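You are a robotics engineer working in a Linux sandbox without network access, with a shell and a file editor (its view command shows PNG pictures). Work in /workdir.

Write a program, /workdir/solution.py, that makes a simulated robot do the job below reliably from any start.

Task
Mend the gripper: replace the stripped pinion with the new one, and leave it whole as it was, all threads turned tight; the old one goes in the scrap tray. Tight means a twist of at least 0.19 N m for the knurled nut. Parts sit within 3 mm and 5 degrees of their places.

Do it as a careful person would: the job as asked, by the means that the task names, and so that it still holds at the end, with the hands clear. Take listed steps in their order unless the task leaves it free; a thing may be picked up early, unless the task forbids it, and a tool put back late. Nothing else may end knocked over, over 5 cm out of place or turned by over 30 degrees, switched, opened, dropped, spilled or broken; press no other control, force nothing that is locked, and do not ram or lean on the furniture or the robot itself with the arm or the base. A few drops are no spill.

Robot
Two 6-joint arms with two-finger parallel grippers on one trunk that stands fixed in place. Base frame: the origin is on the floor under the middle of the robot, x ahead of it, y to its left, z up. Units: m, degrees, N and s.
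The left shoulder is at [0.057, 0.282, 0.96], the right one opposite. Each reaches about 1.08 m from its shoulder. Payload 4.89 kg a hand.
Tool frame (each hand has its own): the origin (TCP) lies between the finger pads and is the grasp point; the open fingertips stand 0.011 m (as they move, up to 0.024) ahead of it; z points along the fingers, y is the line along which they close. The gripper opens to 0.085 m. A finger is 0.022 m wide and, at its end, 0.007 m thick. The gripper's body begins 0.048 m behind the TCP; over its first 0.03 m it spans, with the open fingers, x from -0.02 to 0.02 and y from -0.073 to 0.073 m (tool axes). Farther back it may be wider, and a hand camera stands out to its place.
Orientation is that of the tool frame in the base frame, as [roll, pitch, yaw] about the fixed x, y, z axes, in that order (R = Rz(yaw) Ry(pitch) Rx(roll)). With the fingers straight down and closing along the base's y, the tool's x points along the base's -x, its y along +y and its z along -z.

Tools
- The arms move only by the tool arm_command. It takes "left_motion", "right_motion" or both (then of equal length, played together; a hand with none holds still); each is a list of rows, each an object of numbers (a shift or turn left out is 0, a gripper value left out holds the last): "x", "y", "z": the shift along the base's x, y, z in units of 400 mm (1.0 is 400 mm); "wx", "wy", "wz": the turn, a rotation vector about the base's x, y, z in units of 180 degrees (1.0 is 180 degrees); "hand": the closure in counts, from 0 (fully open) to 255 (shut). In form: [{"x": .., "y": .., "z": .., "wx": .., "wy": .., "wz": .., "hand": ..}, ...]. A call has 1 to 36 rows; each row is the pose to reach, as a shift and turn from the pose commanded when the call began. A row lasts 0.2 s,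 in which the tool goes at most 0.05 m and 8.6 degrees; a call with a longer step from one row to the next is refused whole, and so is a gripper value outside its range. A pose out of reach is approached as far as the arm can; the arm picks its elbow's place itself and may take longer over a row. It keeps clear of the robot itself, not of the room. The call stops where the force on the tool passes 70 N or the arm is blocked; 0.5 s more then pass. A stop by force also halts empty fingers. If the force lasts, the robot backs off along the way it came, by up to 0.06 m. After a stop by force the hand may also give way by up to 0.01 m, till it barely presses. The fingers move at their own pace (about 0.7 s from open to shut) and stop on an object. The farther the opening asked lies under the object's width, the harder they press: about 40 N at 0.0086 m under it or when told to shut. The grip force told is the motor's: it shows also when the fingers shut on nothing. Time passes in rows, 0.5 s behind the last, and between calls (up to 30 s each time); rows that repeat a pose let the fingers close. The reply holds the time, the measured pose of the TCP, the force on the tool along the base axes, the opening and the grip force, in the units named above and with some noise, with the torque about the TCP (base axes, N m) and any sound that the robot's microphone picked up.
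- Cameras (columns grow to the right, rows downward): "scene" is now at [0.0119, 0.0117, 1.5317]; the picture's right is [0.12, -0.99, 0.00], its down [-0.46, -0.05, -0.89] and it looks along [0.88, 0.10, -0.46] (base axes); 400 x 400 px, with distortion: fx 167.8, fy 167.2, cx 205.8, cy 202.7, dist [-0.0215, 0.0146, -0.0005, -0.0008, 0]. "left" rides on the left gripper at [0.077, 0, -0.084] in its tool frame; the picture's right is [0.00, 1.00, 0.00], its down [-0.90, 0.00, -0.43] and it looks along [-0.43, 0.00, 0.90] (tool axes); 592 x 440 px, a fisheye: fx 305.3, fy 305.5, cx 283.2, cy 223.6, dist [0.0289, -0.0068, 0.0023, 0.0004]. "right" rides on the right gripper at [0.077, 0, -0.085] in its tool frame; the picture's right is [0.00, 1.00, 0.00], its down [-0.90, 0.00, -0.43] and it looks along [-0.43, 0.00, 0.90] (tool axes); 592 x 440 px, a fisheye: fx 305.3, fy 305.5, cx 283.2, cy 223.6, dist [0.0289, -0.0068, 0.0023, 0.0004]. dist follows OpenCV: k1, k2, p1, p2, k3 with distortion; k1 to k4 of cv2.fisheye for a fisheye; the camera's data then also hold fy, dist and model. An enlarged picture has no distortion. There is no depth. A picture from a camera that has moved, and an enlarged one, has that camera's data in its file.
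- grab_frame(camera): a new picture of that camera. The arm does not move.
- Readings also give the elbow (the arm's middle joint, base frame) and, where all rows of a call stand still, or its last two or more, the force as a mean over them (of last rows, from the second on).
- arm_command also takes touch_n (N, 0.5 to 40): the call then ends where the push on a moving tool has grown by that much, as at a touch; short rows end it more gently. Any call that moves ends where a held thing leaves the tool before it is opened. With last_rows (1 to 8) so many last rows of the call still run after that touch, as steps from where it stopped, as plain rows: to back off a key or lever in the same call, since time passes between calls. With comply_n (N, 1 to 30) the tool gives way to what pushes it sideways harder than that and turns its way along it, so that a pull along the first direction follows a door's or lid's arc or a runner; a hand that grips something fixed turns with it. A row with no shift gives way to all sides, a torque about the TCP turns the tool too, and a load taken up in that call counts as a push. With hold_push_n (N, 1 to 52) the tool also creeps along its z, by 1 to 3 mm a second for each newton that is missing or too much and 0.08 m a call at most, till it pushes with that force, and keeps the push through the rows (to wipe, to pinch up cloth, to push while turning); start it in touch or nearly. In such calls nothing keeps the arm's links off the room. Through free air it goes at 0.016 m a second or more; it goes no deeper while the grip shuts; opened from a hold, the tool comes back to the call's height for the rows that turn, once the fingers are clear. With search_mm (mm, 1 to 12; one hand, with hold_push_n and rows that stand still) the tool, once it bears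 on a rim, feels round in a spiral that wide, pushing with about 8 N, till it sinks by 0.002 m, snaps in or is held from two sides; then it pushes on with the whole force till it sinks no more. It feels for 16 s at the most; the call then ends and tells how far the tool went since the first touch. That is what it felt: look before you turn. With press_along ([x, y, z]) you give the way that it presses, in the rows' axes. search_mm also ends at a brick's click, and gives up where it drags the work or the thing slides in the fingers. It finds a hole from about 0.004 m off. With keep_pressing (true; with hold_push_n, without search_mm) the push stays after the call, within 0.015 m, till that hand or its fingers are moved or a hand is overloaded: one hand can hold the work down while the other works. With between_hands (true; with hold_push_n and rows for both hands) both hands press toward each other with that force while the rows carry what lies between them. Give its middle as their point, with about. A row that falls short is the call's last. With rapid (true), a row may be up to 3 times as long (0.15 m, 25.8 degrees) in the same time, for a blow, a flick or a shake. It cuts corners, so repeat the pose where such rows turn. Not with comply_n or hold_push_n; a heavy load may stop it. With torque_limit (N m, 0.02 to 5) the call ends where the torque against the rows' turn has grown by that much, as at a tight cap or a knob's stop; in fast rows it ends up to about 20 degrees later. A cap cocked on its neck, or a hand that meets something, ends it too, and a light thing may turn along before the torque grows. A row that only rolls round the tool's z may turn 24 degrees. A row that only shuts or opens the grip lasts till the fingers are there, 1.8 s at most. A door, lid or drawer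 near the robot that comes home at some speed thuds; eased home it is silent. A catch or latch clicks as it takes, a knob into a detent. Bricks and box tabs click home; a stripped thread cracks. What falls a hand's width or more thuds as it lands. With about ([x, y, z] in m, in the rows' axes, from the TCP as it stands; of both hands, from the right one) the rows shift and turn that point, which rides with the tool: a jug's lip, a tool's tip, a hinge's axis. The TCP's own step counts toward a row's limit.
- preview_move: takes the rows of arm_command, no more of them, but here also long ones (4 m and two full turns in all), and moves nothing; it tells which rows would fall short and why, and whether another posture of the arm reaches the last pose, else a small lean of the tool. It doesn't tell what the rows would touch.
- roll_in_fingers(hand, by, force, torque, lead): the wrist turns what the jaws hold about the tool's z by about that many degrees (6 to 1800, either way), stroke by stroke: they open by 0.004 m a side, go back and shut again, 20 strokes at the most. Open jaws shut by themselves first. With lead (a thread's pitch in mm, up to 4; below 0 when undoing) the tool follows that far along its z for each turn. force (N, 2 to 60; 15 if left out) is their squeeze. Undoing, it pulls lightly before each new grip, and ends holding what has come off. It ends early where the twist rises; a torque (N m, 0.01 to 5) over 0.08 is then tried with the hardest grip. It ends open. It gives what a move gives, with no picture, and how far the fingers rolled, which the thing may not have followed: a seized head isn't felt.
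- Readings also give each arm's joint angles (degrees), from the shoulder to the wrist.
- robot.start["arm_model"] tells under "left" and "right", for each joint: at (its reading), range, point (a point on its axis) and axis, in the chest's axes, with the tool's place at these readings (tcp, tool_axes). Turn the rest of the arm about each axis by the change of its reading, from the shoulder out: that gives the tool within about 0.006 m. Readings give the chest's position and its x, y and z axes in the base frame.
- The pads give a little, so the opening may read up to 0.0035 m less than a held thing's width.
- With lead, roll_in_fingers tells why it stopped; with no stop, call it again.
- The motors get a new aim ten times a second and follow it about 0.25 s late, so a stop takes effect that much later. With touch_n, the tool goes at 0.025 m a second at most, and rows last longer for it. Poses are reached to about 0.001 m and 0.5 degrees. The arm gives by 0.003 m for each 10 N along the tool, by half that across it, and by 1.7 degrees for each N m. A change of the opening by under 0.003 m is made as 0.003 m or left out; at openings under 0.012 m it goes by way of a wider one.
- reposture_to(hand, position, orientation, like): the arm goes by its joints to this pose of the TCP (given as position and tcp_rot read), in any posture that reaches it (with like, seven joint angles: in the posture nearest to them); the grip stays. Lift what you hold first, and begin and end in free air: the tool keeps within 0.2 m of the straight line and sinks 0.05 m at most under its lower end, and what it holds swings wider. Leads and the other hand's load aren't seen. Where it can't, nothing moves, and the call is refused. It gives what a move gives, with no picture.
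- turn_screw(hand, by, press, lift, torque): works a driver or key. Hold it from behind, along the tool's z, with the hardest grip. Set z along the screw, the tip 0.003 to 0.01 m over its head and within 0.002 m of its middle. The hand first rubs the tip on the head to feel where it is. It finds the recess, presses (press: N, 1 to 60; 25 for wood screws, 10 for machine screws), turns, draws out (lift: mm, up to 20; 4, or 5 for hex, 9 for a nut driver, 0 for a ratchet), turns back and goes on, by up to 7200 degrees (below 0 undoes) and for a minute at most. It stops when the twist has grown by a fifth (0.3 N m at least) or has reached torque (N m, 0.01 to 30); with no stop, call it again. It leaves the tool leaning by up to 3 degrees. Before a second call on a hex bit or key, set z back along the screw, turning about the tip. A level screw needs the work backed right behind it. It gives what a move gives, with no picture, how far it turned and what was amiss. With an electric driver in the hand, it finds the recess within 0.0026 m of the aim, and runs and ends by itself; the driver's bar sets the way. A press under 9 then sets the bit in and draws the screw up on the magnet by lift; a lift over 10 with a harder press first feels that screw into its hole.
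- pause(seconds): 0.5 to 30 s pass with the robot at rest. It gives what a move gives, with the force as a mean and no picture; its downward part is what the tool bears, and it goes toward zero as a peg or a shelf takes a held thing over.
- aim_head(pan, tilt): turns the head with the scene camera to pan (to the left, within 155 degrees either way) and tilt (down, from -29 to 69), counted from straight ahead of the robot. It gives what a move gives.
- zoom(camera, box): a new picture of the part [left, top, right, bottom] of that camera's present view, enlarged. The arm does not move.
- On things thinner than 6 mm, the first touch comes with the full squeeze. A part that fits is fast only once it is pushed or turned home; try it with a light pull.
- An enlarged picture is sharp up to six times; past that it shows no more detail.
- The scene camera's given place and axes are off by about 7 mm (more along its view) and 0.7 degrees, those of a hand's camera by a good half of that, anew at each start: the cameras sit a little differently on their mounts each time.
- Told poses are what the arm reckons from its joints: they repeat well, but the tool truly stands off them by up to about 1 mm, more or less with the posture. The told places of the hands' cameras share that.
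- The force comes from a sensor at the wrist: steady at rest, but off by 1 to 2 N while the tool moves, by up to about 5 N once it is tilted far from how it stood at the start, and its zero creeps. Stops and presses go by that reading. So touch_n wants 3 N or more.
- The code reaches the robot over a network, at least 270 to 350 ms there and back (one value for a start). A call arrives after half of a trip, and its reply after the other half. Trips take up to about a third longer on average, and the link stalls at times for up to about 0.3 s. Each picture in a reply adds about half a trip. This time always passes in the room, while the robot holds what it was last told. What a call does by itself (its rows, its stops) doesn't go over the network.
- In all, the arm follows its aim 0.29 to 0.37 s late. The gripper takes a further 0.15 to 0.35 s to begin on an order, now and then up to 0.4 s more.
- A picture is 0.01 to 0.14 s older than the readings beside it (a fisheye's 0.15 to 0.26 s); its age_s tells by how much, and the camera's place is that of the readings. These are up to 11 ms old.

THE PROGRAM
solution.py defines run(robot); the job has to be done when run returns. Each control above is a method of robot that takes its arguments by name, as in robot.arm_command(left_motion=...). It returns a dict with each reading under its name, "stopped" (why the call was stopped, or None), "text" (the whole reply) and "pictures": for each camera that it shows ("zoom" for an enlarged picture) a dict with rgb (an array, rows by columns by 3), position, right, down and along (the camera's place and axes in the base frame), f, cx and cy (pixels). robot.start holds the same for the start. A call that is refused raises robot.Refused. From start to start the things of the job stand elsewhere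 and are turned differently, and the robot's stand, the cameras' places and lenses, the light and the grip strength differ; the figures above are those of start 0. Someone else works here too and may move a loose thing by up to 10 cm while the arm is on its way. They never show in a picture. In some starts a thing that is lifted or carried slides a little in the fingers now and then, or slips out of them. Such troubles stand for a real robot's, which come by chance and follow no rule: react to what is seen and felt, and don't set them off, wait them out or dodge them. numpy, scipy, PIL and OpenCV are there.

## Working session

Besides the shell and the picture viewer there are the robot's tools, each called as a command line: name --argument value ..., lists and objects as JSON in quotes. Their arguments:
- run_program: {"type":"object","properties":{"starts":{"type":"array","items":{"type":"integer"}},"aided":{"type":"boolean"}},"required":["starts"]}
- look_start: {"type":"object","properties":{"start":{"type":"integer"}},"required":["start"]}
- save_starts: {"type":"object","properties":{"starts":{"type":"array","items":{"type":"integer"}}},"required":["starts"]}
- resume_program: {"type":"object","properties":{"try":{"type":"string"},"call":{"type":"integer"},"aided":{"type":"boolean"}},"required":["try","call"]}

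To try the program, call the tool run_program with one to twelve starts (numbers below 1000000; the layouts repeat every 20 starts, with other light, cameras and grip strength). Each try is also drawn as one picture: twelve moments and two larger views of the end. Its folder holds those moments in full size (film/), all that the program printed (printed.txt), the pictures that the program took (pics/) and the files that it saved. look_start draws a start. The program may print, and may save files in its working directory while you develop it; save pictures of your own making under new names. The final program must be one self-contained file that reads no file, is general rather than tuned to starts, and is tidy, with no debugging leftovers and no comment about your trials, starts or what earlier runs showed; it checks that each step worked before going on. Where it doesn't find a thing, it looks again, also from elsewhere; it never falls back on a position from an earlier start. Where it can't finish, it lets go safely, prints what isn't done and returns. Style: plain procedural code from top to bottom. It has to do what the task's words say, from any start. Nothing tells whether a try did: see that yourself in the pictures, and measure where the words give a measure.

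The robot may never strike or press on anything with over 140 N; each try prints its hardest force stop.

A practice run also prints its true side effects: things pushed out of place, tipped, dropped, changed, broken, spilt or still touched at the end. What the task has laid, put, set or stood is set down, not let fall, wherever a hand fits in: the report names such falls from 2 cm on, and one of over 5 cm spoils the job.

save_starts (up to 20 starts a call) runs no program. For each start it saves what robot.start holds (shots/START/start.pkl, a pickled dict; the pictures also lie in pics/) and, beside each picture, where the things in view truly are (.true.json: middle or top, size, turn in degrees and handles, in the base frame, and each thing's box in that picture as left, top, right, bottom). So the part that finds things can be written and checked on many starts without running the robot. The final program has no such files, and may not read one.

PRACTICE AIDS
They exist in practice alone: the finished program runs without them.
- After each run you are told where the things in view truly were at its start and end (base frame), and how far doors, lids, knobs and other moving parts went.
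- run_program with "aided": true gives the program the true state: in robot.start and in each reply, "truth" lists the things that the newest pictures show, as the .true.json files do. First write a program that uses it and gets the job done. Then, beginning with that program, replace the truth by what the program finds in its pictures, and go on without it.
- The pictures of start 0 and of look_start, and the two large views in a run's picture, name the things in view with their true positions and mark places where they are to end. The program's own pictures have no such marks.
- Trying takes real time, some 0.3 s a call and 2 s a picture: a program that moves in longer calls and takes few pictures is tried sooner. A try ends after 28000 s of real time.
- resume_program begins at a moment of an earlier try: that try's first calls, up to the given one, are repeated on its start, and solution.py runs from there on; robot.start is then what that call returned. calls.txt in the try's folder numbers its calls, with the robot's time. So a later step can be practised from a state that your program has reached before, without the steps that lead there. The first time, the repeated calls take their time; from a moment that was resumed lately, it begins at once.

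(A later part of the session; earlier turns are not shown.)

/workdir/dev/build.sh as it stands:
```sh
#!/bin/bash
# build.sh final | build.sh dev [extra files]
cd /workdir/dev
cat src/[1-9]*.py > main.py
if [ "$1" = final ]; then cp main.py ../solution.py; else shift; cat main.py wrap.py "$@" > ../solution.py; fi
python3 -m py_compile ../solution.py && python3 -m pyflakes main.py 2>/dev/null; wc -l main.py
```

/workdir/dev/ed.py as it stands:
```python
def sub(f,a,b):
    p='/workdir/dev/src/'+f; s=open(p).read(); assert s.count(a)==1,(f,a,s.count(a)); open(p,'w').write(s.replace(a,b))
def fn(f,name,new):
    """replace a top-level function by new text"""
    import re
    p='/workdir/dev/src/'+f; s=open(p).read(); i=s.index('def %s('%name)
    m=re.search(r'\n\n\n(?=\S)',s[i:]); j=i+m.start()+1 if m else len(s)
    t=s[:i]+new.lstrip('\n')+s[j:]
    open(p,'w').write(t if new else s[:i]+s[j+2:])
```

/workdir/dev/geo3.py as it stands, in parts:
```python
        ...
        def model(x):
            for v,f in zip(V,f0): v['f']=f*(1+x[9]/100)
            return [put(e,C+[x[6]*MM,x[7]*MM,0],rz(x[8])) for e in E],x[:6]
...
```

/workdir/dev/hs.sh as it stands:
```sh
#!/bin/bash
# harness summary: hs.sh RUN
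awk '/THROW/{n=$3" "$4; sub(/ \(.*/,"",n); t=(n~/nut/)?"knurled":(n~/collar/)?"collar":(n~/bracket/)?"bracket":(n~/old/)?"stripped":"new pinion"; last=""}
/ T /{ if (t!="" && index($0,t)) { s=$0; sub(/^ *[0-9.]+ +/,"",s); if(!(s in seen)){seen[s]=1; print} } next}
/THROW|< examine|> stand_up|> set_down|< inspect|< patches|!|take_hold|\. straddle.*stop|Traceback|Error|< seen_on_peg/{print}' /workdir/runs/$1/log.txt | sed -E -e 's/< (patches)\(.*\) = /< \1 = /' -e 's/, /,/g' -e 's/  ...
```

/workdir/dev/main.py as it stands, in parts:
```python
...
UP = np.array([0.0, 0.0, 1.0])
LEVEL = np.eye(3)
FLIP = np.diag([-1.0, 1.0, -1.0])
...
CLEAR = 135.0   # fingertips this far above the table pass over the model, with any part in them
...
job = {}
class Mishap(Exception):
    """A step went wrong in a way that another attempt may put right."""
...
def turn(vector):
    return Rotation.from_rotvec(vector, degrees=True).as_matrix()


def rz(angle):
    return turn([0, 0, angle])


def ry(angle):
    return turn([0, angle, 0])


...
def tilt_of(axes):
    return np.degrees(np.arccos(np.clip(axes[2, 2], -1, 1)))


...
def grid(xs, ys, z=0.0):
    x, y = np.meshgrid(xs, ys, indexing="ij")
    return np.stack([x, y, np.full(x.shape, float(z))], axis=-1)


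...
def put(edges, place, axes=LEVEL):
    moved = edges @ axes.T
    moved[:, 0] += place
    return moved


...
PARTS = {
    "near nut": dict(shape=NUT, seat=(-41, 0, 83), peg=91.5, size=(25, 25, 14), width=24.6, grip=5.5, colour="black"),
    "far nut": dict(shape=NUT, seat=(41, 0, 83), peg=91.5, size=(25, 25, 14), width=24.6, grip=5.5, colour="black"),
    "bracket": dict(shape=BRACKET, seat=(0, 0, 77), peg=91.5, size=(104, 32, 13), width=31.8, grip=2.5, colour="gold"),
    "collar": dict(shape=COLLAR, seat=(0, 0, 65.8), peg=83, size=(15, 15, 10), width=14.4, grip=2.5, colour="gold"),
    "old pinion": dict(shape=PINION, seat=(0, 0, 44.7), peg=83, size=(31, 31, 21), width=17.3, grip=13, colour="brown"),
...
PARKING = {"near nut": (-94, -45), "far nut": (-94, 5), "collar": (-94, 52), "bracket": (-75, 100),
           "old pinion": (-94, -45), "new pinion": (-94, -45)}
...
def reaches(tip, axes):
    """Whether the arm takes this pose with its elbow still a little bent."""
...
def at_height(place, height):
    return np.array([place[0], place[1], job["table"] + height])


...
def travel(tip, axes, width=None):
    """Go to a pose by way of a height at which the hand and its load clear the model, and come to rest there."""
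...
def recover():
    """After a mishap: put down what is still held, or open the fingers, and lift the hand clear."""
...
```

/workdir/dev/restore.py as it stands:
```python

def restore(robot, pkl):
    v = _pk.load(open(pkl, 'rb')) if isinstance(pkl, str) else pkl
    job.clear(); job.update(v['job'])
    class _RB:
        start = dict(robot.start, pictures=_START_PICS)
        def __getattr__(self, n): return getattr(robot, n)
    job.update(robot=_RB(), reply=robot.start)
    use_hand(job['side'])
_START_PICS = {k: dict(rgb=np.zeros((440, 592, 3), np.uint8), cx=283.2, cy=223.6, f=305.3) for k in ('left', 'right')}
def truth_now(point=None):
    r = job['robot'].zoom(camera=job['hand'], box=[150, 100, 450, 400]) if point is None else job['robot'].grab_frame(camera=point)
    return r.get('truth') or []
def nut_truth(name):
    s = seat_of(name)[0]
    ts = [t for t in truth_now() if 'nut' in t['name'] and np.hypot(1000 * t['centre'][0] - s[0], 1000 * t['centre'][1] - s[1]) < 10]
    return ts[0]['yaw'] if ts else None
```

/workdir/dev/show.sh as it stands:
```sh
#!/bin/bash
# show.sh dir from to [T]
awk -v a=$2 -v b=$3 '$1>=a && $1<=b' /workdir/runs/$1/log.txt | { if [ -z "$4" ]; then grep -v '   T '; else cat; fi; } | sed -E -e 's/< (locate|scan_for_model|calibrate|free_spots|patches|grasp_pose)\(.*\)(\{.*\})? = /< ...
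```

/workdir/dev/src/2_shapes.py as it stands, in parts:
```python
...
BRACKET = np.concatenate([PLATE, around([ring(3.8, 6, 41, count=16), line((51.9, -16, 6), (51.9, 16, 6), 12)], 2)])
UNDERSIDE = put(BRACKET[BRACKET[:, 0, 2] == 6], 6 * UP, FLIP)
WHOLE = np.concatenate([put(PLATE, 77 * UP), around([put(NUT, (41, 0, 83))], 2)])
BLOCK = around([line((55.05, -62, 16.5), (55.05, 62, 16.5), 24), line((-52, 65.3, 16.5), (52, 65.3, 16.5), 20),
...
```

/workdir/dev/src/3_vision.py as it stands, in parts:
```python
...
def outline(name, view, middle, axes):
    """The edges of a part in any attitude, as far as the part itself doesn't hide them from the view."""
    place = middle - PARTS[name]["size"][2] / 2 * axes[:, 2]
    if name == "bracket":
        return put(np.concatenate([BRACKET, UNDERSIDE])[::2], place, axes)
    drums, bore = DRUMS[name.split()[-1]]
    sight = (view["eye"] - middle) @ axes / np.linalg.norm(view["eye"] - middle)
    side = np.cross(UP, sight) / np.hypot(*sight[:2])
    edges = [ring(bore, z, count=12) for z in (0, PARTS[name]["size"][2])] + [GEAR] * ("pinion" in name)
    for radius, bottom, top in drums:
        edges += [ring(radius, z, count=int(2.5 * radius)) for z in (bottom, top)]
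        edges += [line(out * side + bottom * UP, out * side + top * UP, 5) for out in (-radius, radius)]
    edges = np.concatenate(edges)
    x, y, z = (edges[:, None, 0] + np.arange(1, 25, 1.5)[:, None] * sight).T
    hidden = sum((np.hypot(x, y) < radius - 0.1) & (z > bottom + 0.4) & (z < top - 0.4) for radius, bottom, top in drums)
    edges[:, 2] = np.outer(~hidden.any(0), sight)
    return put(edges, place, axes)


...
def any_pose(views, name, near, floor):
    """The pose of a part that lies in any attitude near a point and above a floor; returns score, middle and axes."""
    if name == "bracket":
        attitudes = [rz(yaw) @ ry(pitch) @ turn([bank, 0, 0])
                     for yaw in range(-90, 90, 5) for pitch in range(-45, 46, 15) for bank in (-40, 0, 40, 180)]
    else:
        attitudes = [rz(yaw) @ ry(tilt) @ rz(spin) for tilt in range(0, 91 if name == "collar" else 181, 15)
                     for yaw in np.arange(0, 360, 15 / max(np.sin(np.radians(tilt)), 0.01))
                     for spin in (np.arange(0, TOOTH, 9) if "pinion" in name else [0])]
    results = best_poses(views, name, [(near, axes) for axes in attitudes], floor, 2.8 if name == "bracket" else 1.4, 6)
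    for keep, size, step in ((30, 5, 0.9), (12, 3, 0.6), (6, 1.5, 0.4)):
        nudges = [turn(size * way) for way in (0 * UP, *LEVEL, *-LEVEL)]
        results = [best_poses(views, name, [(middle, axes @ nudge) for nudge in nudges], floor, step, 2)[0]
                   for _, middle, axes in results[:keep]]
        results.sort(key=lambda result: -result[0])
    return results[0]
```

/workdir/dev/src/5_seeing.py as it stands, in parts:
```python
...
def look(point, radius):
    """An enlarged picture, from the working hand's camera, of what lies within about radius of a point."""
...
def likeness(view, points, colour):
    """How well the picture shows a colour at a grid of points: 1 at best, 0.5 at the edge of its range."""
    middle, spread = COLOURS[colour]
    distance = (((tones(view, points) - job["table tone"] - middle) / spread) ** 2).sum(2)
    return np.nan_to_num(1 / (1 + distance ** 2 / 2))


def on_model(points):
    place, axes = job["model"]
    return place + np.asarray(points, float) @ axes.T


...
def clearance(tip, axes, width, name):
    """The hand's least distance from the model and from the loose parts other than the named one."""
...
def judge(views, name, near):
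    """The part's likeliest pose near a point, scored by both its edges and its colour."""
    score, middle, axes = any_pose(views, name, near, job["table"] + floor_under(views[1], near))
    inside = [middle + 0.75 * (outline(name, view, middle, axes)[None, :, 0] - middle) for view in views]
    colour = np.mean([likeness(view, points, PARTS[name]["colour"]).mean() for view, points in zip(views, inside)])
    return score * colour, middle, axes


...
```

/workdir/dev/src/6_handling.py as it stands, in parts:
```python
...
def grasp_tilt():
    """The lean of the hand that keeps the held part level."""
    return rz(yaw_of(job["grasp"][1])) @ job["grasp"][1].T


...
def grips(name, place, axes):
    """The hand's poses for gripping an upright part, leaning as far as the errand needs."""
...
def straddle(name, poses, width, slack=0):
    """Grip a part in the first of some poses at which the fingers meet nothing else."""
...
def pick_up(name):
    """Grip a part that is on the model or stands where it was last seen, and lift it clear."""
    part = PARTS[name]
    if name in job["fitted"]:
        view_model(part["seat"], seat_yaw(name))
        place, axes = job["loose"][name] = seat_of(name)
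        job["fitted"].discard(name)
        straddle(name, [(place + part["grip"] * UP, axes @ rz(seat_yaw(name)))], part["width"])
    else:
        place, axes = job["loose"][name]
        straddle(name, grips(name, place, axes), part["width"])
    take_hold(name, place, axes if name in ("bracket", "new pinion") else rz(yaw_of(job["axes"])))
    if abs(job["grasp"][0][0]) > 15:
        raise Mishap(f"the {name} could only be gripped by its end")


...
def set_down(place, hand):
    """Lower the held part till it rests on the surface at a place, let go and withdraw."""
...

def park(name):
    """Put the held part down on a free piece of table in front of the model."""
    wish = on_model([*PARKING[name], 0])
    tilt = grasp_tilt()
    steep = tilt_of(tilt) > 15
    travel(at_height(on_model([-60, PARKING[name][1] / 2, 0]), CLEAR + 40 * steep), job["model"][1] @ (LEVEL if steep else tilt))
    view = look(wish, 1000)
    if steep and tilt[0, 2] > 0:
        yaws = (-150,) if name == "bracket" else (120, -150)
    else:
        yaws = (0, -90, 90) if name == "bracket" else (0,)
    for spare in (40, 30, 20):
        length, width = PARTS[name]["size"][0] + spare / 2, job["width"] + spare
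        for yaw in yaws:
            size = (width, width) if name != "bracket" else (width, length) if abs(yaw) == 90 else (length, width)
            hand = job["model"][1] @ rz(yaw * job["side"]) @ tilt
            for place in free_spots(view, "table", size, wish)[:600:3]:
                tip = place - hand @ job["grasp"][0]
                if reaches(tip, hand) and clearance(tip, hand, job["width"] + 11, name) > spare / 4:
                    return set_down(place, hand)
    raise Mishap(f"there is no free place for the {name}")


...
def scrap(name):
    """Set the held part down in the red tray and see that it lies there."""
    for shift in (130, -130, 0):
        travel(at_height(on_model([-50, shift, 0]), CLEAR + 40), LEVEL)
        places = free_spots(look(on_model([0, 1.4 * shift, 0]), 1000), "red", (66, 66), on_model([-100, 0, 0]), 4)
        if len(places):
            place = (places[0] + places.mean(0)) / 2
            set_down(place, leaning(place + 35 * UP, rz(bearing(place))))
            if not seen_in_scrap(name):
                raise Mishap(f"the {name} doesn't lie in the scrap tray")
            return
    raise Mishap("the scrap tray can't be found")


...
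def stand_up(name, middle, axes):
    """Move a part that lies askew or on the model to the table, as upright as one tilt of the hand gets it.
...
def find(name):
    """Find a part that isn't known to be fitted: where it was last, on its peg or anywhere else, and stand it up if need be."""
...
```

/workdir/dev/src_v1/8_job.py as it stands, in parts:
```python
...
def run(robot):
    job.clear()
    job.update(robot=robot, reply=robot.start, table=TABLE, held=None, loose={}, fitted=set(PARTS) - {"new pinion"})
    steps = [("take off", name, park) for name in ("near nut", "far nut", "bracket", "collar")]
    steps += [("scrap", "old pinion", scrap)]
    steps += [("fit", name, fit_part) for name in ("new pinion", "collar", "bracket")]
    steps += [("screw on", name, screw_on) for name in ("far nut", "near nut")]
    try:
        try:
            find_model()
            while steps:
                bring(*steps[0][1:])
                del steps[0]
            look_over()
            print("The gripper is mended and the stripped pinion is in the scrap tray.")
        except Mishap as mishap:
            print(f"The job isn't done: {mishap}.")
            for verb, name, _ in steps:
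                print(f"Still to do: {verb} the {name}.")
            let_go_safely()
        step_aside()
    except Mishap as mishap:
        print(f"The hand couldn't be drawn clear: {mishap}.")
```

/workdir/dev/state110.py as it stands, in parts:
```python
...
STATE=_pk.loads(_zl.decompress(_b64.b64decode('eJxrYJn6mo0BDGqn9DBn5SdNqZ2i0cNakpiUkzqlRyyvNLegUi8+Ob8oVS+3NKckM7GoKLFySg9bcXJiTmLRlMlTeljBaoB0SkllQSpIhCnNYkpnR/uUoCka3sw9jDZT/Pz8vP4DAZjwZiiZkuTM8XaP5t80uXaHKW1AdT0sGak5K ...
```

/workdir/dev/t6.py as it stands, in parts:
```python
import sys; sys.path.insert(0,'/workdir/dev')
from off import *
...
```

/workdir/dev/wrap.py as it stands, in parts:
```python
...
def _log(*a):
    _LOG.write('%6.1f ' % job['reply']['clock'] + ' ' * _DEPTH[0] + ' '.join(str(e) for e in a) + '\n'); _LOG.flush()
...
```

```bash
cd /workdir; W=130 dev/hs.sh 020_start110 | head -30;  W=200 dev/show.sh 020_start110 538 570 T | grep -v -E "T (knurled|brass|gripper|new|rack|stripped)" | head -40; OMP_NUM_THREADS=1 python3 dev/t6.py 019_start110 >/dev/null
```

```text
 352.1 THROW bracket ((0,0),135,0,0)
 373.7 T shaft bracket [827,-50,823] yaw -89.0 tilt 0
 373.7 < seen_on_peg = True
 382.1 < patches = ([816,-50,826],[817,133,746])
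 394.9 < examine = (0,[827,-50,823],R(0,0.0))
 394.9 > stand_up(bracket,[827,-50,823],R(0,0.0))
 420.0 T shaft bracket [731,0,881] yaw -90.0 tilt 0
 420.0 > set_down([735,108,739],R(89,0.0))
 440.6 T shaft bracket [736,109,746] yaw 0.0 tilt 0
 445.5 < patches = ([737,108,746],[731,56,806])
 458.2 < examine = (0,[735,108,746],R(-90,0.0))
 475.5 < inspect = True
 475.5 THROW bracket ((-30,60),135,0,0)
 501.4 T shaft bracket [752,-170,746] yaw -81.0 tilt 0
 506.3 < patches = ([754,-171,746],[817,133,746])
 519.0 < examine = (0,[751,-170,746],R(8,3.0))
 538.2 < inspect = True
 538.2 THROW bracket ((-70,125),135,0,0)
 542.5 . straddle 6 [752,-170,755] R(9,0.1)  w 42.6 g 0.5 stopped in row 5 (right hand): the force on the tool changed by as much 
 556.6 ! pick_up the bracket slipped out of the fingers
 559.1 THROW bracket ((-10,-30),135,0,0)
 566.0 ! straddle the fingers missed the bracket
 566.0 ! pick_up the fingers missed the bracket
 538.2 . inspect 11 [751.8,-170.3,782.6] e [-0.1,-0.2,0.3] R(8.7,0.1) j6 -1 F [-1.1,0.3,0.1] Tz 0.0 w 42.6 g 0.1 
 538.2 LOOK v023_inspect
 538.2 T shaft bracket [752,-170,746] yaw -81.0 tilt 0
 538.2 < floor_under(v023_inspect,[751.85,-170.07,739.8]) = 0
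 538.2 < locate = ([751.71,-169.73,739.8],R(8.8,0.0),0.837)
 538.2 < has_colour(v023_inspect,bracket,[751.71,-169.73,739.8]) = True
 538.2 < inspect = True
 538.2 THROW bracket ((-70,125),135,0,0)
 538.2 > pick_up(bracket)
 538.2 < usable(bracket,(([751.71,-169.73,742.3],R(8.8,0.0)),([751.71,-169.73,742.3],R(-171.2,0.0)),([787.29,-164.23,742.3],R(8.8,0.0)),([716.13,-175.23,742.3],R(-171.2,0.0)),..6),31.8) = (([751.71,-1
 538.2 > straddle(bracket,(([751.71,-169.73,742.3],R(8.8,0.0)),([716.13,-175.23,742.3],R(8.8,0.0)),([787.29,-164.23,742.3],R(8.8,0.0))),31.8)
 540.8 . straddle 2 [751.8,-170.3,763.9] e [0.1,-0.5,-0.4] R(8.7,0.1) j6 -1 F [-0.9,0.1,0.2] Tz 0.0 w 42.6 g 0.0 
 542.5 . straddle 6 [752.0,-170.4,755.7] e [0.3,-0.7,13.4] R(9.2,0.1) j6 -0 F [-1.2,0.5,3.2] Tz -0.04 w 42.6 g 0.5 stop 5 (right hand): the force on the tool changed by as much as was asked; the comma
 544.3 . rise 4 [751.5,-170.4,873.8] e [-0.6,0.1,-1.0] R(9.2,0.1) j6 -0 F [-0.7,-0.5,-0.4] Tz -0.02 w 42.6 g 0.0 
 545.6 . travel 2 [715.7,-174.6,873.8] e [-0.4,0.7,-1.0] R(8.7,0.1) j6 -1 F [-0.4,0.0,-0.3] Tz 0.0 w 42.6 g 0.1 
 551.0 . straddle 12 [715.9,-174.4,764.1] e [-0.2,0.9,-0.2] R(8.7,0.1) j6 -1 F [-1.0,0.1,0.4] Tz -0.02 w 42.6 g 0.1 
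 553.1 . straddle 6 [715.8,-174.3,741.3] e [-0.3,1.0,-1.0] R(8.7,0.1) j6 -1 F [-0.6,0.2,0.1] Tz -0.01 w 42.6 g 0.1 
 554.9 . set_fingers 2 [715.9,-174.3,741.5] e [-0.2,1.0,-0.8] R(8.7,0.1) j6 -1 F [-0.68,0.17,0.04] Tz 0.0 w 31.9 g 21.7 
 556.6 . rise 5 [715.5,-174.4,855.1] e [-0.6,0.8,-19.7] R(8.7,0.2) j6 -1 F [-0.6,0.2,-0.5] Tz -0.01 w 25.8 g 0.2 stop 5 (right hand): the held thing left the tool; the commanded pose is now the measur
 556.6 ! pick_up the bracket slipped out of the fingers
 556.6 > recover()
 558.0 . set_fingers 1 [715.5,-174.3,855.2] e [0.0,0.1,0.1] R(8.7,0.2) j6 -1 F [-0.65,0.19,-0.26] Tz -0.01 w 37.2 g 0.1 
 559.1 . rise 1 [715.8,-174.3,874.6] e [0.3,0.1,-0.2] R(8.7,0.2) j6 -1 F [-0.4,0.0,-0.2] Tz -0.01 w 37.2 g 0.1 
 559.1 THROW bracket ((-10,-30),135,0,0)
 559.1 > pick_up(bracket)
 559.1 < usable(bracket,(([751.13,-168.97,855.04],R(8.7,0.0)),([751.13,-168.97,855.04],R(-171.3,0.0)),([786.71,-163.53,855.04],R(8.7,0.0)),([715.54,-174.42,855.04],R(-171.3,0.0)),..6),31.8) = (([751.1
 559.1 > straddle(bracket,(([751.13,-168.97,855.04],R(8.7,0.0)),([786.71,-163.53,855.04],R(8.7,0.0)),([715.54,-174.42,855.04],R(8.7,0.0))),31.8)
 561.0 . travel 2 [751.2,-168.7,874.7] e [0.1,0.2,-0.1] R(8.7,0.2) j6 -1 F [-1.1,0.0,-0.3] Tz -0.03 w 42.2 g 0.1 
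 562.1 . straddle 1 [751.2,-168.7,876.9] e [0.1,0.2,-0.1] R(8.7,0.2) j6 -1 F [-0.7,0.0,-0.2] Tz -0.03 w 42.2 g 0.0 
 564.3 . straddle 6 [751.3,-168.7,855.4] e [0.2,0.2,0.4] R(8.7,0.2) j6 -1 F [-1.1,-0.2,0.4] Tz 0.0 w 42.2 g 0.0 
 566.0 . set_fingers 2 [751.3,-168.7,855.5] e [0.2,0.2,0.5] R(8.7,0.2) j6 -1 F [-1.09,-0.15,0.41] Tz 0.0 w 25.8 g 0.0 
 566.0 ! straddle the fingers missed the bracket
 566.0 ! pick_up the fingers missed the bracket
 566.0 > recover()
 567.4 . set_fingers 1 [751.3,-168.7,855.5] e [0.2,0.2,0.5] R(8.7,0.2) j6 -1 F [-1.13,-0.14,0.41] Tz -0.01 w 37.2 g 0.0 
 568.5 . rise 1 [751.1,-168.6,874.3] e [0.0,0.3,-0.5] R(8.7,0.2) j6 -1 F [-0.5,-0.1,-0.3] Tz -0.03 w 37.2 g 0.1 
```

View /tmp/m1.png

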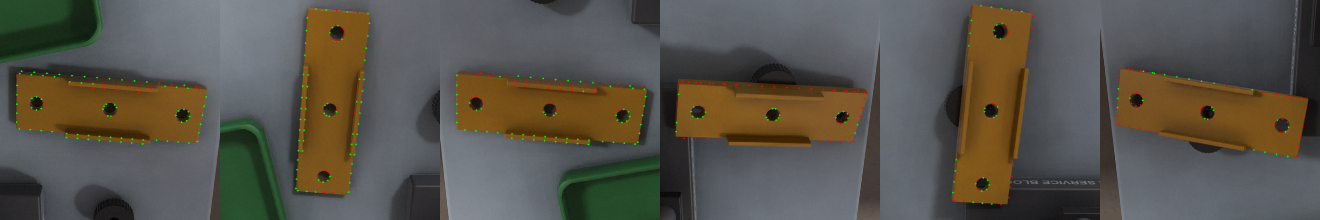

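```bash
cd /workdir; cat > /tmp/e1.py <<'EOF'
import sys; sys.path.insert(0,'/workdir/dev')
from ed import *
sub('2_shapes.py','''UNDERSIDE = put(BRACKET[BRACKET[:, 0, 2] == 6], 6 * UP, FLIP)
''','')
sub('3_vision.py','put(np.concatenate([BRACKET, UNDERSIDE])[::2], place, axes)','put(BRACKET[::2], place, axes)')
sub('3_vision.py','''attitudes = [rz(yaw) @ ry(pitch) @ turn([bank, 0, 0])
                     for yaw in range(-90, 90, 5) for pitch in range(-45, 46, 15) for bank in (-40, 0, 40, 180)]''','''attitudes = [rz(yaw) @ ry(pitch) @ turn([bank, 0, 0])
                     for yaw in range(-90, 90, 5) for pitch in range(-45, 46, 15) for bank in range(-40, 41, 20)]''')
sub('5_seeing.py','''    return score * colour, middle, axes
''','''    if name == "bracket" and tilt_of(axes) < 5 and abs(middle[2] - job["table"] - 13.5) < 2.5:
        middle, axes = middle - 7 * UP, axes @ FLIP  # its plate is this high only when it stands on its flanges
    return score * colour, middle, axes
''')
sub('6_handling.py','''straddle(name, grips(name, place, axes), part["width"])''','''straddle(name, grips(name, place, axes), part["width"], slack=4 * (name == "bracket"))''')
EOF
python3 /tmp/e1.py; OMP_NUM_THREADS=1 python3 dev/t6.py 018_start110,019_start110; cat dev/mkstate.py; grep -n -E "^ ?(49[0-9]|50[0-9])\.. +LOOK" runs/018_start110/log.txt; awk '{print}' runs/018_start110/calls.txt | grep -E " (49[0-9]|50[0-9])\." | cut -c1-100 | head
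```

```text
v006 bracket    score 0.53 tilt   0 true   0 err [ 0.3 -0.1  0.1] 15s
v013 bracket    score 0.65 tilt   2 true   0 err [0.  0.  0.3] 15s
v020 bracket    score 0.45 tilt   0 true 180 err [-0.2 -0.6  7.3] 16s
v027 bracket    score 0.46 tilt 178 true 180 err [-0.3  0.2  0.3] 16s
v035 bracket    score 0.49 tilt 178 true 180 err [-0.4  0.  -0.1] 16s
v043 bracket    score 0.43 tilt 177 none 16s
v059 bracket    score 0.44 tilt  40 true  41 err [-0.2 -0.1  2.3] 16s
v065 bracket    score 0.54 tilt  34 true  35 err [-0.6  0.3  0.7] 14s
v071 bracket    score 0.46 tilt  49 true  50 err [-0.4 -0.6  2.3] 15s
v077 bracket    score 0.63 tilt   0 true   0 err [-0.3  0.3 -0.5] 16s
v004 bracket    score 0.66 tilt   1 true   0 err [ 0.1 -0.4  0.7] 15s
v011 bracket    score 0.48 tilt  20 true  16 err [-0.   0.  -0.1] 15s
import pickle,base64,zlib,sys
v=pickle.load(open(sys.argv[1],'rb'))
b=base64.b64encode(zlib.compress(pickle.dumps({'job':v['job']}))).decode()
open('/workdir/dev/'+sys.argv[2],'w').write("\nimport base64 as _b64, zlib as _zl\nSTATE=_pk.loads(_zl.decompress(_b64.b64decode(%r)))\n"%b)
print({k:x for k,x in v['job'].items() if k in('held','fitted','side')}, list(v['job']['loose']))
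252: 499.9   LOOK v017_search
263: 502.4   LOOK v018_search
274: 504.7   LOOK v019_search
287: 509.4    LOOK v020_examine
223 491.8 s arm_command
224 495.3 s arm_command
225 496.4 s arm_command
226 498.2 s arm_command
227 499.9 s arm_command
228 500.3 s zoom
229 502.4 s arm_command
230 502.6 s zoom
231 504.7 s arm_command
232 505.1 s zoom
```

```bash
cd /workdir; python3 dev/mkstate.py runs/018_start110/v017_search.pkl state110b.py; cat > dev/x3.py <<'EOF'
def run(robot):
    restore(robot, STATE)
    try:
        for k in range(3):
            try:
                _log('THROW', NAME, '(-)'); find(NAME); print('ok at', job['reply']['clock']); break
            except Mishap as e:
                print(e); recover()
    except Exception:
        _log(_tb.format_exc()); print(_tb.format_exc()[-900:])
NAME = 'bracket'
EOF
echo "TRIALS=[]" > dev/tr0.py; dev/build.sh dev restore.py state110b.py x2.py x3.py
```

```text
{'held': None, 'fitted': set(), 'side': -1} ['near nut', 'far nut', 'collar', 'old pinion', 'bracket']
1300 main.py
```

resume_program --try "018_start110" --call 228 --aided true

```text
start 110: the program ran to its end; ended at 544 s after 15 calls; force stops 0; side effects: none; picture: runs/021_start110/film.png
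truly, at the start (base frame, m): rack jaw middle [0.834, -0.04, 0.817], turned -90.0 degrees; rack jaw middle [0.82, -0.06, 0.817], turned 90.0 degrees; new pinion middle [0.801, -0.249, 0.754], turned -79.0 degrees; shaft bracket middle [0.827, -0.05, 0.823], turned -90.0 degrees; knurled nut middle [0.786, -0.05, 0.83], turned -90.0 degrees; knurled nut middle [0.868, -0.05, 0.83], turned -90.0 degrees; stripped pinion middle [0.827, -0.051, 0.795], turned 0.0 degrees; grip scrap top [0.827, 0.14, 0.744], turned -90.0 degrees; planet gear middle [0.777, -0.367, 0.755], turned -90.0 degrees; motor driver middle [0.772, 0.325, 0.758], turned -90.0 degrees; planet gear middle [0.857, -0.367, 0.755], turned -90.0 degrees; spares tray middle [0.801, -0.249, 0.749], turned -79.0 degrees; range sensor middle [0.842, 0.28, 0.763], turned -90.0 degrees; hand knob middle [0.77, -0.565, 0.758], turned 0.0 degrees; scrap tray middle [0.827, 0.14, 0.749], turned -90.0 degrees; ring gear board middle [0.857, -0.465, 0.744], turned -90.0 degrees
truly, at the end (base frame, m): rack jaw middle [0.834, -0.04, 0.817], turned -90.0 degrees; rack jaw middle [0.82, -0.061, 0.817], turned 90.0 degrees; new pinion middle [0.801, -0.25, 0.754], turned -79.0 degrees; brass collar middle [0.731, 0.008, 0.745], turned 180.0 degrees; shaft bracket middle [0.749, -0.167, 0.746], turned -90.0 degrees; knurled nut middle [0.729, -0.094, 0.747], turned 92.0 degrees; knurled nut middle [0.729, -0.04, 0.747], turned 110.0 degrees; stripped pinion middle [0.815, 0.13, 0.754], turned -54.0 degrees; grip scrap top [0.827, 0.14, 0.744], turned -90.0 degrees; spares tray middle [0.801, -0.25, 0.749], turned -79.0 degrees; gripper body middle [0.827, -0.05, 0.785], turned -90.0 degrees; planet gear middle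 [0.777, -0.367, 0.755], turned -90.0 degrees; planet gear middle [0.857, -0.367, 0.755], turned -90.0 degrees; planet gear middle [0.937, -0.367, 0.755], turned -90.0 degrees; leaflet middle [1.039, -0.087, 0.873], turned -82.0 degrees; ring gear board middle [0.857, -0.465, 0.744], turned -90.0 degrees
ok at 543.0
```

```bash
cd /workdir; cat > dev/x4.py <<'EOF'
_run3 = run
def run(robot):
    restore(robot, STATE)
    _log('THROW bracket (-)')
    p, a = job['loose']['bracket']
    try:
        stand_up('bracket', p + 6.5 * UP, a @ FLIP)
    except Mishap as e: print(e); recover()
    STATE['job'] = {k: v for k, v in job.items() if k not in ('robot', 'reply')}
    for k in range(3):
        try:
            find('bracket'); print('ok at', job['reply']['clock']); break
        except Mishap as e:
            print(e); recover()
EOF
dev/build.sh dev restore.py state110.py x2.py x4.py
```

```text
1300 main.py
```

resume_program --try "015_start110" --call 163 --aided true

```text
start 110: the program crashed; ended at 403 s after 21 calls; force stops 0; side effects: grip bridge is still touched; picture: runs/022_start110/film.png
truly, at the start (base frame, m): rack jaw middle [0.834, -0.04, 0.817], turned -90.0 degrees; rack jaw middle [0.82, -0.06, 0.817], turned 90.0 degrees; new pinion middle [0.801, -0.249, 0.754], turned -79.0 degrees; shaft bracket middle [0.827, -0.05, 0.823], turned -90.0 degrees; knurled nut middle [0.786, -0.05, 0.83], turned -90.0 degrees; knurled nut middle [0.868, -0.05, 0.83], turned -90.0 degrees; stripped pinion middle [0.827, -0.051, 0.795], turned 0.0 degrees; grip scrap top [0.827, 0.14, 0.744], turned -90.0 degrees; planet gear middle [0.777, -0.367, 0.755], turned -90.0 degrees; motor driver middle [0.772, 0.325, 0.758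], turned -90.0 degrees; planet gear middle [0.857, -0.367, 0.755], turned -90.0 degrees; spares tray middle [0.801, -0.249, 0.749], turned -79.0 degrees; range sensor middle [0.842, 0.28, 0.763], turned -90.0 degrees; hand knob middle [0.77, -0.565, 0.758], turned 0.0 degrees; scrap tray middle [0.827, 0.14, 0.749], turned -90.0 degrees; ring gear board middle [0.857, -0.465, 0.744], turned -90.0 degrees
truly, at the end (base frame, m): rack jaw middle [0.834, -0.04, 0.817], turned -90.0 degrees; rack jaw middle [0.82, -0.061, 0.817], turned 90.0 degrees; new pinion middle [0.801, -0.25, 0.754], turned -79.0 degrees; brass collar middle [0.731, 0.008, 0.745], turned 180.0 degrees; shaft bracket middle [0.78, -0.167, 0.806], turned 60.0 degrees; knurled nut middle [0.729, -0.094, 0.747], turned 92.0 degrees; knurled nut middle [0.729, -0.04, 0.747], turned 110.0 degrees; stripped pinion middle [0.815, 0.13, 0.754], turned -54.0 degrees; grip scrap top [0.827, 0.14, 0.744], turned -90.0 degrees; spares tray middle [0.801, -0.25, 0.749], turned -79.0 degrees; gripper body middle [0.827, -0.05, 0.785], turned -90.0 degrees; planet gear middle [0.777, -0.367, 0.755], turned -90.0 degrees; planet gear middle [0.857, -0.367, 0.755], turned -90.0 degrees; leaflet middle [1.039, -0.087, 0.873], turned -82.0 degrees; planet gear middle [0.937, -0.367, 0.755], turned -90.0 degrees; scrap tray middle [0.827, 0.14, 0.749], turned -90.0 degrees
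something lies where the bracket was to go
Traceback (most recent call last):
  File "solution.py", line 1428, in run
    stand_up('bracket', p + 6.5 * UP, a @ FLIP)
    ~~~~~~~~^^^^^^^^^^^^^^^^^^^^^^^^^^^^^^^^^^^
  File "solution.py", line 1327, in inner
    try: r = fn(*a, **k)
             ~~^^^^^^^^^
  File "solution.py", line 960, in stand_up
    park(name)
    ~~~~^^^^^^
  File "solution.py", line 1327, in inner
    try: r = fn(*a, **k)
             ~~^^^^^^^^^
  File "solution.py", line 889, in park
    return set_down(place, hand)
  File "solution.py", line 1327, in inner
    try: r = fn(*a, **k)
             ~~^^^^^^^^^
  File "solution.py", line 863, in set_down
    raise Mishap(f"something lies where the {name} was to go")
<run_path>.Mishap: something lies where the bracket was to go

During handling of the above exception, another exception occurred:

Traceback (most recent call last):
  File "solution.py", line 1429, in run
    except Mishap as e: print(e); recover()
                                  ~~~~~~~^^
  File "solution.py", line 1327, in inner
    try: r = fn(*a, **k)
             ~~^^^^^^^^^
  File "solution.py", line 1216, in recover
    park(job["held"])
    ~~~~^^^^^^^^^^^^^
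  File "solution.py", line 1327, in inner
    try: r = fn(*a, **k)
             ~~^^^^^^^^^
  File "solution.py", line 889, in park
    return set_down(place, hand)
  File "solution.py", line 1327, in inner
    try: r = fn(*a, **k)
             ~~^^^^^^^^^
  File "solution.py", line 863, in set_down
    raise Mishap(f"something lies where the {name} was to go")
<run_path>.Mishap: something lies where the bracket was to go
```

```bash
cd /workdir; W=130 dev/hs.sh 022_start110 | head -50; grep -c -E "leant|blocked" runs/022_start110/log.txt
```

```text
 352.1 THROW bracket (-)
 352.1 > stand_up(bracket,[742,-152,746],R(0,180.0))
 373.8 T shaft bracket [764,0,915] yaw -90.0 tilt 30
 373.8 > set_down([750,-147,739],R(149,75.0))
 383.9 ! set_down something lies where the bracket was to go
 383.9 ! park something lies where the bracket was to go
 383.9 ! stand_up something lies where the bracket was to go
 392.7 > set_down([744,-147,739],R(149,75.0))
 403.2 ! set_down something lies where the bracket was to go
 403.2 ! park something lies where the bracket was to go
 403.2 ! recover something lies where the bracket was to go
0
```

```bash
cd /workdir; W=210 dev/show.sh 022_start110 352 388 | grep -E "^ ?[0-9.]+ [.]"; ls runs/022_start110/film
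```

```text
 353.8 . rise 3 [817.0,131.8,875.2] e [0.4,0.6,0.4] R(36.2,7.4) j6 9 F [0.3,-0.4,-0.9] Tz 0.0 w 28.1 g 0.0 
 356.6 . travel 9 [745.4,-151.5,874.8] e [-0.2,0.5,0.0] R(-0.2,30.2) j6 -12 F [-0.3,0.3,-2.1] Tz -0.01 w 42.2 g 0.1 
 361.8 . straddle 11 [746.0,-151.6,769.1] e [0.4,0.4,-0.2] R(-0.1,30.2) j6 -12 F [0.2,-0.2,-1.7] Tz 0.04 w 42.2 g 0.0 
 363.9 . straddle 6 [745.9,-151.6,747.6] e [0.3,0.4,0.3] R(-0.1,30.2) j6 -12 F [-0.1,0.0,-1.6] Tz 0.02 w 42.2 g 0.0 
 365.8 . set_fingers 2 [745.9,-151.5,747.7] e [0.3,0.5,0.4] R(-0.2,30.2) j6 -12 F [0.0,0.0,-1.83] Tz 0.04 w 31.9 g 37.9 
 368.4 . lift 8 [745.8,-151.7,783.2] e [0.2,0.3,-0.0] R(-0.2,30.2) j6 -12 F [0.2,-0.3,-3.1] Tz 0.03 w 31.9 g 38.4 
 370.1 . rise 4 [746.0,-152.0,875.1] e [0.5,-0.0,0.3] R(-0.2,30.1) j6 -12 F [0.3,-0.2,-3.2] Tz 0.02 w 31.9 g 37.6 
 371.9 . rise 4 [745.9,-150.9,875.1] e [0.4,1.1,0.3] R(-0.3,0.1) j6 -11 F [-0.4,-0.1,-0.8] Tz -0.02 w 31.9 g 37.9 
 373.8 . travel 5 [767.4,0.7,914.4] e [0.2,0.4,-0.4] R(-0.3,0.2) j6 -22 F [-0.5,0.2,-0.8] Tz 0.0 w 31.9 g 37.6 
 376.6 . move 7 [767.2,0.2,914.2] e [-0.0,-0.1,-0.6] R(149.6,0.4) j6 128 F [-0.3,-0.2,-0.4] Tz -0.02 w 31.9 g 38.2 
 379.7 . travel 11 [785.9,-167.3,874.6] e [0.6,0.4,-0.2] R(149.6,75.1) j6 160 F [-0.3,-0.4,-4.2] Tz 0.11 w 31.9 g 37.7 
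 383.9 . set_down 9 [785.5,-167.5,803.9] e [0.2,0.2,11.4] R(149.6,75.1) j6 160 F [0.1,0.0,-2.1] Tz 0.15 w 31.9 g 38.2 stop 9 (right hand): the force on the tool changed by as much as was asked; the commanded po
 385.4 . rise 3 [785.6,-167.8,875.0] e [0.1,-0.3,0.2] R(149.6,75.0) j6 160 F [-0.3,0.1,-4.1] Tz 0.05 w 31.9 g 37.7 
00_351s.png
01_351s.png
02_370s.png
03_370s.png
04_370s.png
05_370s.png
06_391s.png
07_391s.png
08_391s.png
09_391s.png
10_403s.png
11_403s.png
```

```bash
cd /workdir; python3 -c "
import cv2
a=cv2.imread('runs/022_start110/film.png'); cv2.imwrite('/tmp/m1.png',a[600:])"
```

```text
(no output)
```

View /tmp/m1.png

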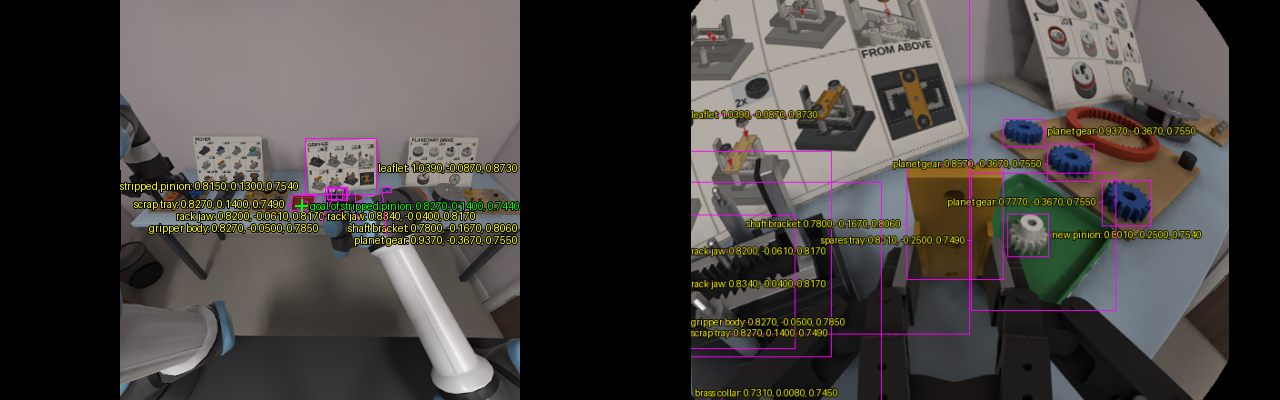

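```bash
cd /workdir; cat > /tmp/e1.py <<'EOF'
import sys; sys.path.insert(0,'/workdir/dev')
from ed import *
fn('5_seeing.py','free_spots','''
def free_spots(view, colour, wish, width, stretch=0, yaw=0, height=0):
    """Places on a surface of one colour with room for a disc that is stretched along yaw, the nearest to wish first."""
    points = on_model(grid(np.arange(-220, 160, 2), np.arange(-330, 331, 2), height))
    free = cv2.medianBlur((likeness(view, points, colour) > 0.3).astype(np.uint8), 5)
    for place in job["blocked"] + [place for place, _ in job["loose"].values()]:
        free[np.linalg.norm(points - place, axis=2) < 17] = 0
    steps = np.arange(-80, 81, 2)
    x, y, _ = np.moveaxis(grid(steps, steps) @ rz(yaw), 2, 0)
    footprint = np.hypot(np.maximum(np.abs(x) - stretch / 2, 0), y) <= width / 2
    places = points[cv2.erode(free, footprint.astype(np.uint8), borderValue=0) > 0]
    return places[np.argsort(np.linalg.norm(places - wish, axis=1))]
''')
fn('6_handling.py','park','''
def park(name):
    """Put the held part down on a free piece of table in front of the model."""
    wish = on_model([*PARKING[name], 0])
    tilt = grasp_tilt()
    steep = tilt_of(tilt) > 15
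    above = at_height(on_model([-60, PARKING[name][1] / 2, 0]), CLEAR + 40 * steep)
    travel(above, job["model"][1] @ (LEVEL if steep else tilt))
    view = look(wish, 1000)
    yaws = (128, -150) if steep and tilt[0, 2] > 0 else (0, -90, 90) if name == "bracket" else (0,)
    stretch = 68 * (name == "bracket")
    for spare, yaw in product((40, 30, 20), job["side"] * np.array(yaws)):
        hand = job["model"][1] @ rz(yaw) @ tilt
        for place in free_spots(view, "table", wish, job["width"] + spare, stretch, yaw)[:600:3]:
            tip = place - hand @ job["grasp"][0]
            if reaches(tip, hand) and clearance(tip, hand, job["width"] + 11, name) > spare / 4:
                return set_down(place, hand)
    raise Mishap(f"there is no free place for the {name}")
''')
sub('6_handling.py','''"red", (66, 66), on_model([-100, 0, 0]), 4)''','''"red", on_model([-100, 0, 0]), 66, height=4)''')
sub('6_handling.py','''        raise Mishap(f"something lies where''','''        job["blocked"].append(place)
        raise Mishap(f"something lies where''')
sub('8_job.py','''held=None, loose={}, fitted=set(PARTS) - {"new pinion"})''','''held=None, loose={}, blocked=[],
               fitted=set(PARTS) - {"new pinion"})''')
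EOF
python3 /tmp/e1.py; sed -i "s/job.clear(); job.update(v\['job'\])/job.clear(); job.update(blocked=[]); job.update(v['job'])/" dev/restore.py;  dev/build.sh dev restore.py state110.py x2.py x4.py
```

```text
1299 main.py
```

resume_program --try "015_start110" --call 163 --aided true

```text
start 110: the program crashed; ended at 576 s after 91 calls; force stops 0; side effects: grip bridge is still touched; picture: runs/023_start110/film.png
truly, at the start (base frame, m): rack jaw middle [0.834, -0.04, 0.817], turned -90.0 degrees; rack jaw middle [0.82, -0.06, 0.817], turned 90.0 degrees; new pinion middle [0.801, -0.249, 0.754], turned -79.0 degrees; shaft bracket middle [0.827, -0.05, 0.823], turned -90.0 degrees; knurled nut middle [0.786, -0.05, 0.83], turned -90.0 degrees; knurled nut middle [0.868, -0.05, 0.83], turned -90.0 degrees; stripped pinion middle [0.827, -0.051, 0.795], turned 0.0 degrees; grip scrap top [0.827, 0.14, 0.744], turned -90.0 degrees; planet gear middle [0.777, -0.367, 0.755], turned -90.0 degrees; motor driver middle [0.772, 0.325, 0.758], turned -90.0 degrees; planet gear middle [0.857, -0.367, 0.755], turned -90.0 degrees; spares tray middle [0.801, -0.249, 0.749], turned -79.0 degrees; range sensor middle [0.842, 0.28, 0.763], turned -90.0 degrees; hand knob middle [0.77, -0.565, 0.758], turned 0.0 degrees; scrap tray middle [0.827, 0.14, 0.749], turned -90.0 degrees; ring gear board middle [0.857, -0.465, 0.744], turned -90.0 degrees
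truly, at the end (base frame, m): rack jaw middle [0.834, -0.04, 0.817], turned -90.0 degrees; rack jaw middle [0.82, -0.061, 0.817], turned 90.0 degrees; new pinion middle [0.801, -0.249, 0.754], turned -79.0 degrees; brass collar middle [0.731, 0.008, 0.745], turned 180.0 degrees; shaft bracket middle [0.779, -0.11, 0.843], turned -38.0 degrees; knurled nut middle [0.729, -0.094, 0.747], turned 92.0 degrees; knurled nut middle [0.729, -0.04, 0.747], turned 110.0 degrees; stripped pinion middle [0.815, 0.131, 0.754], turned -53.0 degrees; grip scrap top [0.828, 0.14, 0.744], turned -90.0 degrees; gripper body middle [0.827, -0.05, 0.785], turned -90.0 degrees; spares tray middle [0.801, -0.249, 0.749], turned -79.0 degrees; planet gear middle [0.777, -0.367, 0.755], turned -90.0 degrees; planet gear middle [0.857, -0.367, 0.755], turned -90.0 degrees; leaflet middle [1.039, -0.087, 0.873], turned -82.0 degrees; scrap tray middle [0.828, 0.14, 0.749], turned -90.0 degrees; planet gear middle [0.937, -0.367, 0.755], turned -90.0 degrees
something lies where the bracket was to go
something lies where the bracket was to go
Traceback (most recent call last):
  File "solution.py", line 1432, in run
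    find('bracket'); print('ok at', job['reply']['clock']); break
    ~~~~^^^^^^^^^^^
  File "solution.py", line 1326, in inner
    try: r = fn(*a, **k)
             ~~^^^^^^^^^
  File "solution.py", line 987, in find
    stand_up(name, middle, axes)
    ~~~~~~~~^^^^^^^^^^^^^^^^^^^^
  File "solution.py", line 1326, in inner
    try: r = fn(*a, **k)
             ~~^^^^^^^^^
  File "solution.py", line 958, in stand_up
    park(name)
    ~~~~^^^^^^
  File "solution.py", line 1326, in inner
    try: r = fn(*a, **k)
             ~~^^^^^^^^^
  File "solution.py", line 887, in park
    return set_down(place, hand)
  File "solution.py", line 1326, in inner
    try: r = fn(*a, **k)
             ~~^^^^^^^^^
  File "solution.py", line 865, in set_down
    raise Mishap(f"something lies where the {name} was to go")
<run_path>.Mishap: something lies where the bracket was to go

During handling of the above exception, another exception occurred:

Traceback (most recent call last):
  File "solution.py", line 1434, in run
    print(e); recover()
              ~~~~~~~^^
  File "solution.py", line 1326, in inner
    try: r = fn(*a, **k)
             ~~^^^^^^^^^
  File "solution.py", line 1214, in recover
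    park(job["held"])
    ~~~~^^^^^^^^^^^^^
  File "solution.py", line 1326, in inner
    try: r = fn(*a, **k)
             ~~^^^^^^^^^
  File "solution.py", line 887, in park
    return set_down(place, hand)
  File "solution.py", line 1326, in inner
    try: r = fn(*a, **k)
             ~~^^^^^^^^^
  File "solution.py", line 865, in set_down
    raise Mishap(f"something lies where the {name} was to go")
<run_path>.Mishap: something lies where the bracket was to go
```

```bash
cd /workdir; W=130 dev/hs.sh 023_start110 | head -50; grep -c -E "leant|blocked" runs/023_start110/log.txt
```

```text
 352.1 THROW bracket (-)
 352.1 > stand_up(bracket,[742,-152,746],R(0,180.0))
 373.8 T shaft bracket [764,0,915] yaw -90.0 tilt 30
 373.8 > set_down([721,70,739],R(-128,75.0))
 383.9 ! set_down something lies where the bracket was to go
 383.9 ! park something lies where the bracket was to go
 383.9 ! stand_up something lies where the bracket was to go
 392.1 T shaft bracket [765,0,912] yaw -90.0 tilt 30
 392.1 > set_down([715,136,739],R(-128,75.0))
 404.3 T shaft bracket [740,172,795] yaw 142.0 tilt 105
 406.4 T shaft bracket [722,137,746] yaw 133.0 tilt 180
 421.6 < inspect = False
 432.0 < patches = ([721,138,746])
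 444.7 < examine = (0,[721,137,753],R(41,19.8))
 444.7 > stand_up(bracket,[721,137,753],R(41,19.8))
 468.8 . straddle 11 [722,138,768] R(41,0.2)  w 42.9 g 0.2 ['hardest press of base,trunk or arm so far: 75 N','stops so far: 1']
 470.9 . straddle 6 [722,138,746] R(41,0.1)  w 42.9 g 0.0 ['hardest press of base,trunk or arm so far: 75 N','stops so far: 1']
 477.0 T shaft bracket [767,0,873] yaw 90.0 tilt 178
 477.0 > set_down([746,-151,739],R(-0,1.5))
 498.3 < patches = ([748,-153,746],[817,134,746])
 511.0 < examine = (0,[746,-151,745],R(-180,178.5))
 511.0 > stand_up(bracket,[746,-151,745],R(-180,178.5))
 535.2 . straddle 11 [755,-152,769] R(-0,30.1)  w 42.2 g 0.1 ['hardest press of base,trunk or arm so far: 75 N','stops so far: 1']
 537.3 . straddle 6 [755,-151,746] R(-0,30.0)  w 42.2 g 0.1 ['hardest press of base,trunk or arm so far: 75 N','stops so far: 1']
 547.1 T shaft bracket [759,0,918] yaw 90.0 tilt 150
 547.1 > set_down([715,136,739],R(-128,75.0))
 558.5 ! set_down something lies where the bracket was to go
 558.5 ! park something lies where the bracket was to go
 558.5 ! stand_up something lies where the bracket was to go
 558.5 ! find something lies where the bracket was to go
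 567.5 T shaft bracket [759,1,919] yaw 90.0 tilt 150
 567.5 > set_down([752,-143,739],R(-128,75.0))
 576.3 ! set_down something lies where the bracket was to go
 576.3 ! park something lies where the bracket was to go
 576.3 ! recover something lies where the bracket was to go
5
```

```bash
cd /workdir; grep -E "leant|blocked|stop [0-9]|stopped in" runs/023_start110/log.txt | sed -E 's/ +/ /g' | cut -c1-330
```

```text
 383.9 . set_down 9 [745.8, 101.9, 804.4] e [-0.1, 0.2, 11.9] R(-128.1,75.1) j6 -170 F [3.2, -0.9, -5.7] Tz 0.45 w 31.9 g 38.2 stopped in row 9 (right hand): the force on the tool changed by as much as was asked; the commanded pose now l 
 402.2 . set_down 9 [740.0, 167.8, 796.7] e [-0.0, 0.1, 4.2] R(-128.4,75.1) j6 -173 F [3.5, -0.5, -5.0] Tz 0.44 w 31.9 g 38.3 ['the right forearm leant on something, up to 43 N', 'hardest press of base, trunk or arm so far: 43 N']
 404.3 . set_down 7 [738.5, 169.1, 792.9] e [-1.5, 1.4, 9.3] R(-128.3,75.0) j6 -173 F [3.0, -0.5, -4.6] Tz 0.41 w 31.9 g 37.6 stopped in row 6 (right hand): the arm was blocked (forearm on something outside); the commanded pose is now t ['the right forearm leant on something, up to 79 N', 'hardest press of base, trunk or arm so 
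 406.4 . set_fingers 1 [738.1, 168.9, 793.9] e [-0.4, -0.2, 1.0] R(-128.2,75.3) j6 -173 F [3.25, -0.58, -4.61] Tz 0.45 w 42.9 g 0.0 ['the right forearm leant on something, up to 41 N', 'hardest press of base, trunk or arm so far: 75 N', 'stops so far: 1']
 408.2 . set_down 2 [739.4, 168.7, 816.4] e [0.9, -0.4, -1.5] R(-128.2,75.2) j6 -173 F [3.5, -0.3, -4.8] Tz 0.43 w 42.9 g 0.1 ['the right forearm leant on something, up to 41 N', 'hardest press of base, trunk or arm so far: 75 N', 'stops so far: 1']
 486.8 . set_down 7 [748.0, -150.9, 747.5] e [1.3, 0.8, 7.0] R(-0.1,1.6) j6 -11 F [-1.2, -0.1, 0.7] Tz 0.0 w 31.9 g 38.1 stopped in row 3 (right hand): the force on the tool changed by as much as was asked; the commanded pose now l ['hardest press of base, trunk or arm so far: 75 N', 'stops so far: 1']
 558.5 . set_down 9 [727.9, 168.8, 793.9] e [-12.5, 0.6, 7.3] R(-128.1,74.9) j6 -172 F [3.8, -0.5, -5.3] Tz 0.48 w 31.9 g 37.8 stopped in row 9 (right hand): the arm was blocked (forearm on something outside); the commanded pose is now t ['the right forearm leant on something, up to 72 N', 'hardest press of base, trunk or arm so
 576.3 . set_down 9 [777.4, -112.0, 834.6] e [-0.4, -0.1, 48.1] R(-127.9,75.1) j6 -160 F [3.2, -1.0, -3.3] Tz 0.39 w 31.9 g 37.0 stopped in row 6 (right hand): the force on the tool changed by as much as was asked; the commanded pose now l ['hardest press of base, trunk or arm so far: 75 N', 'stops so far: 2']
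```

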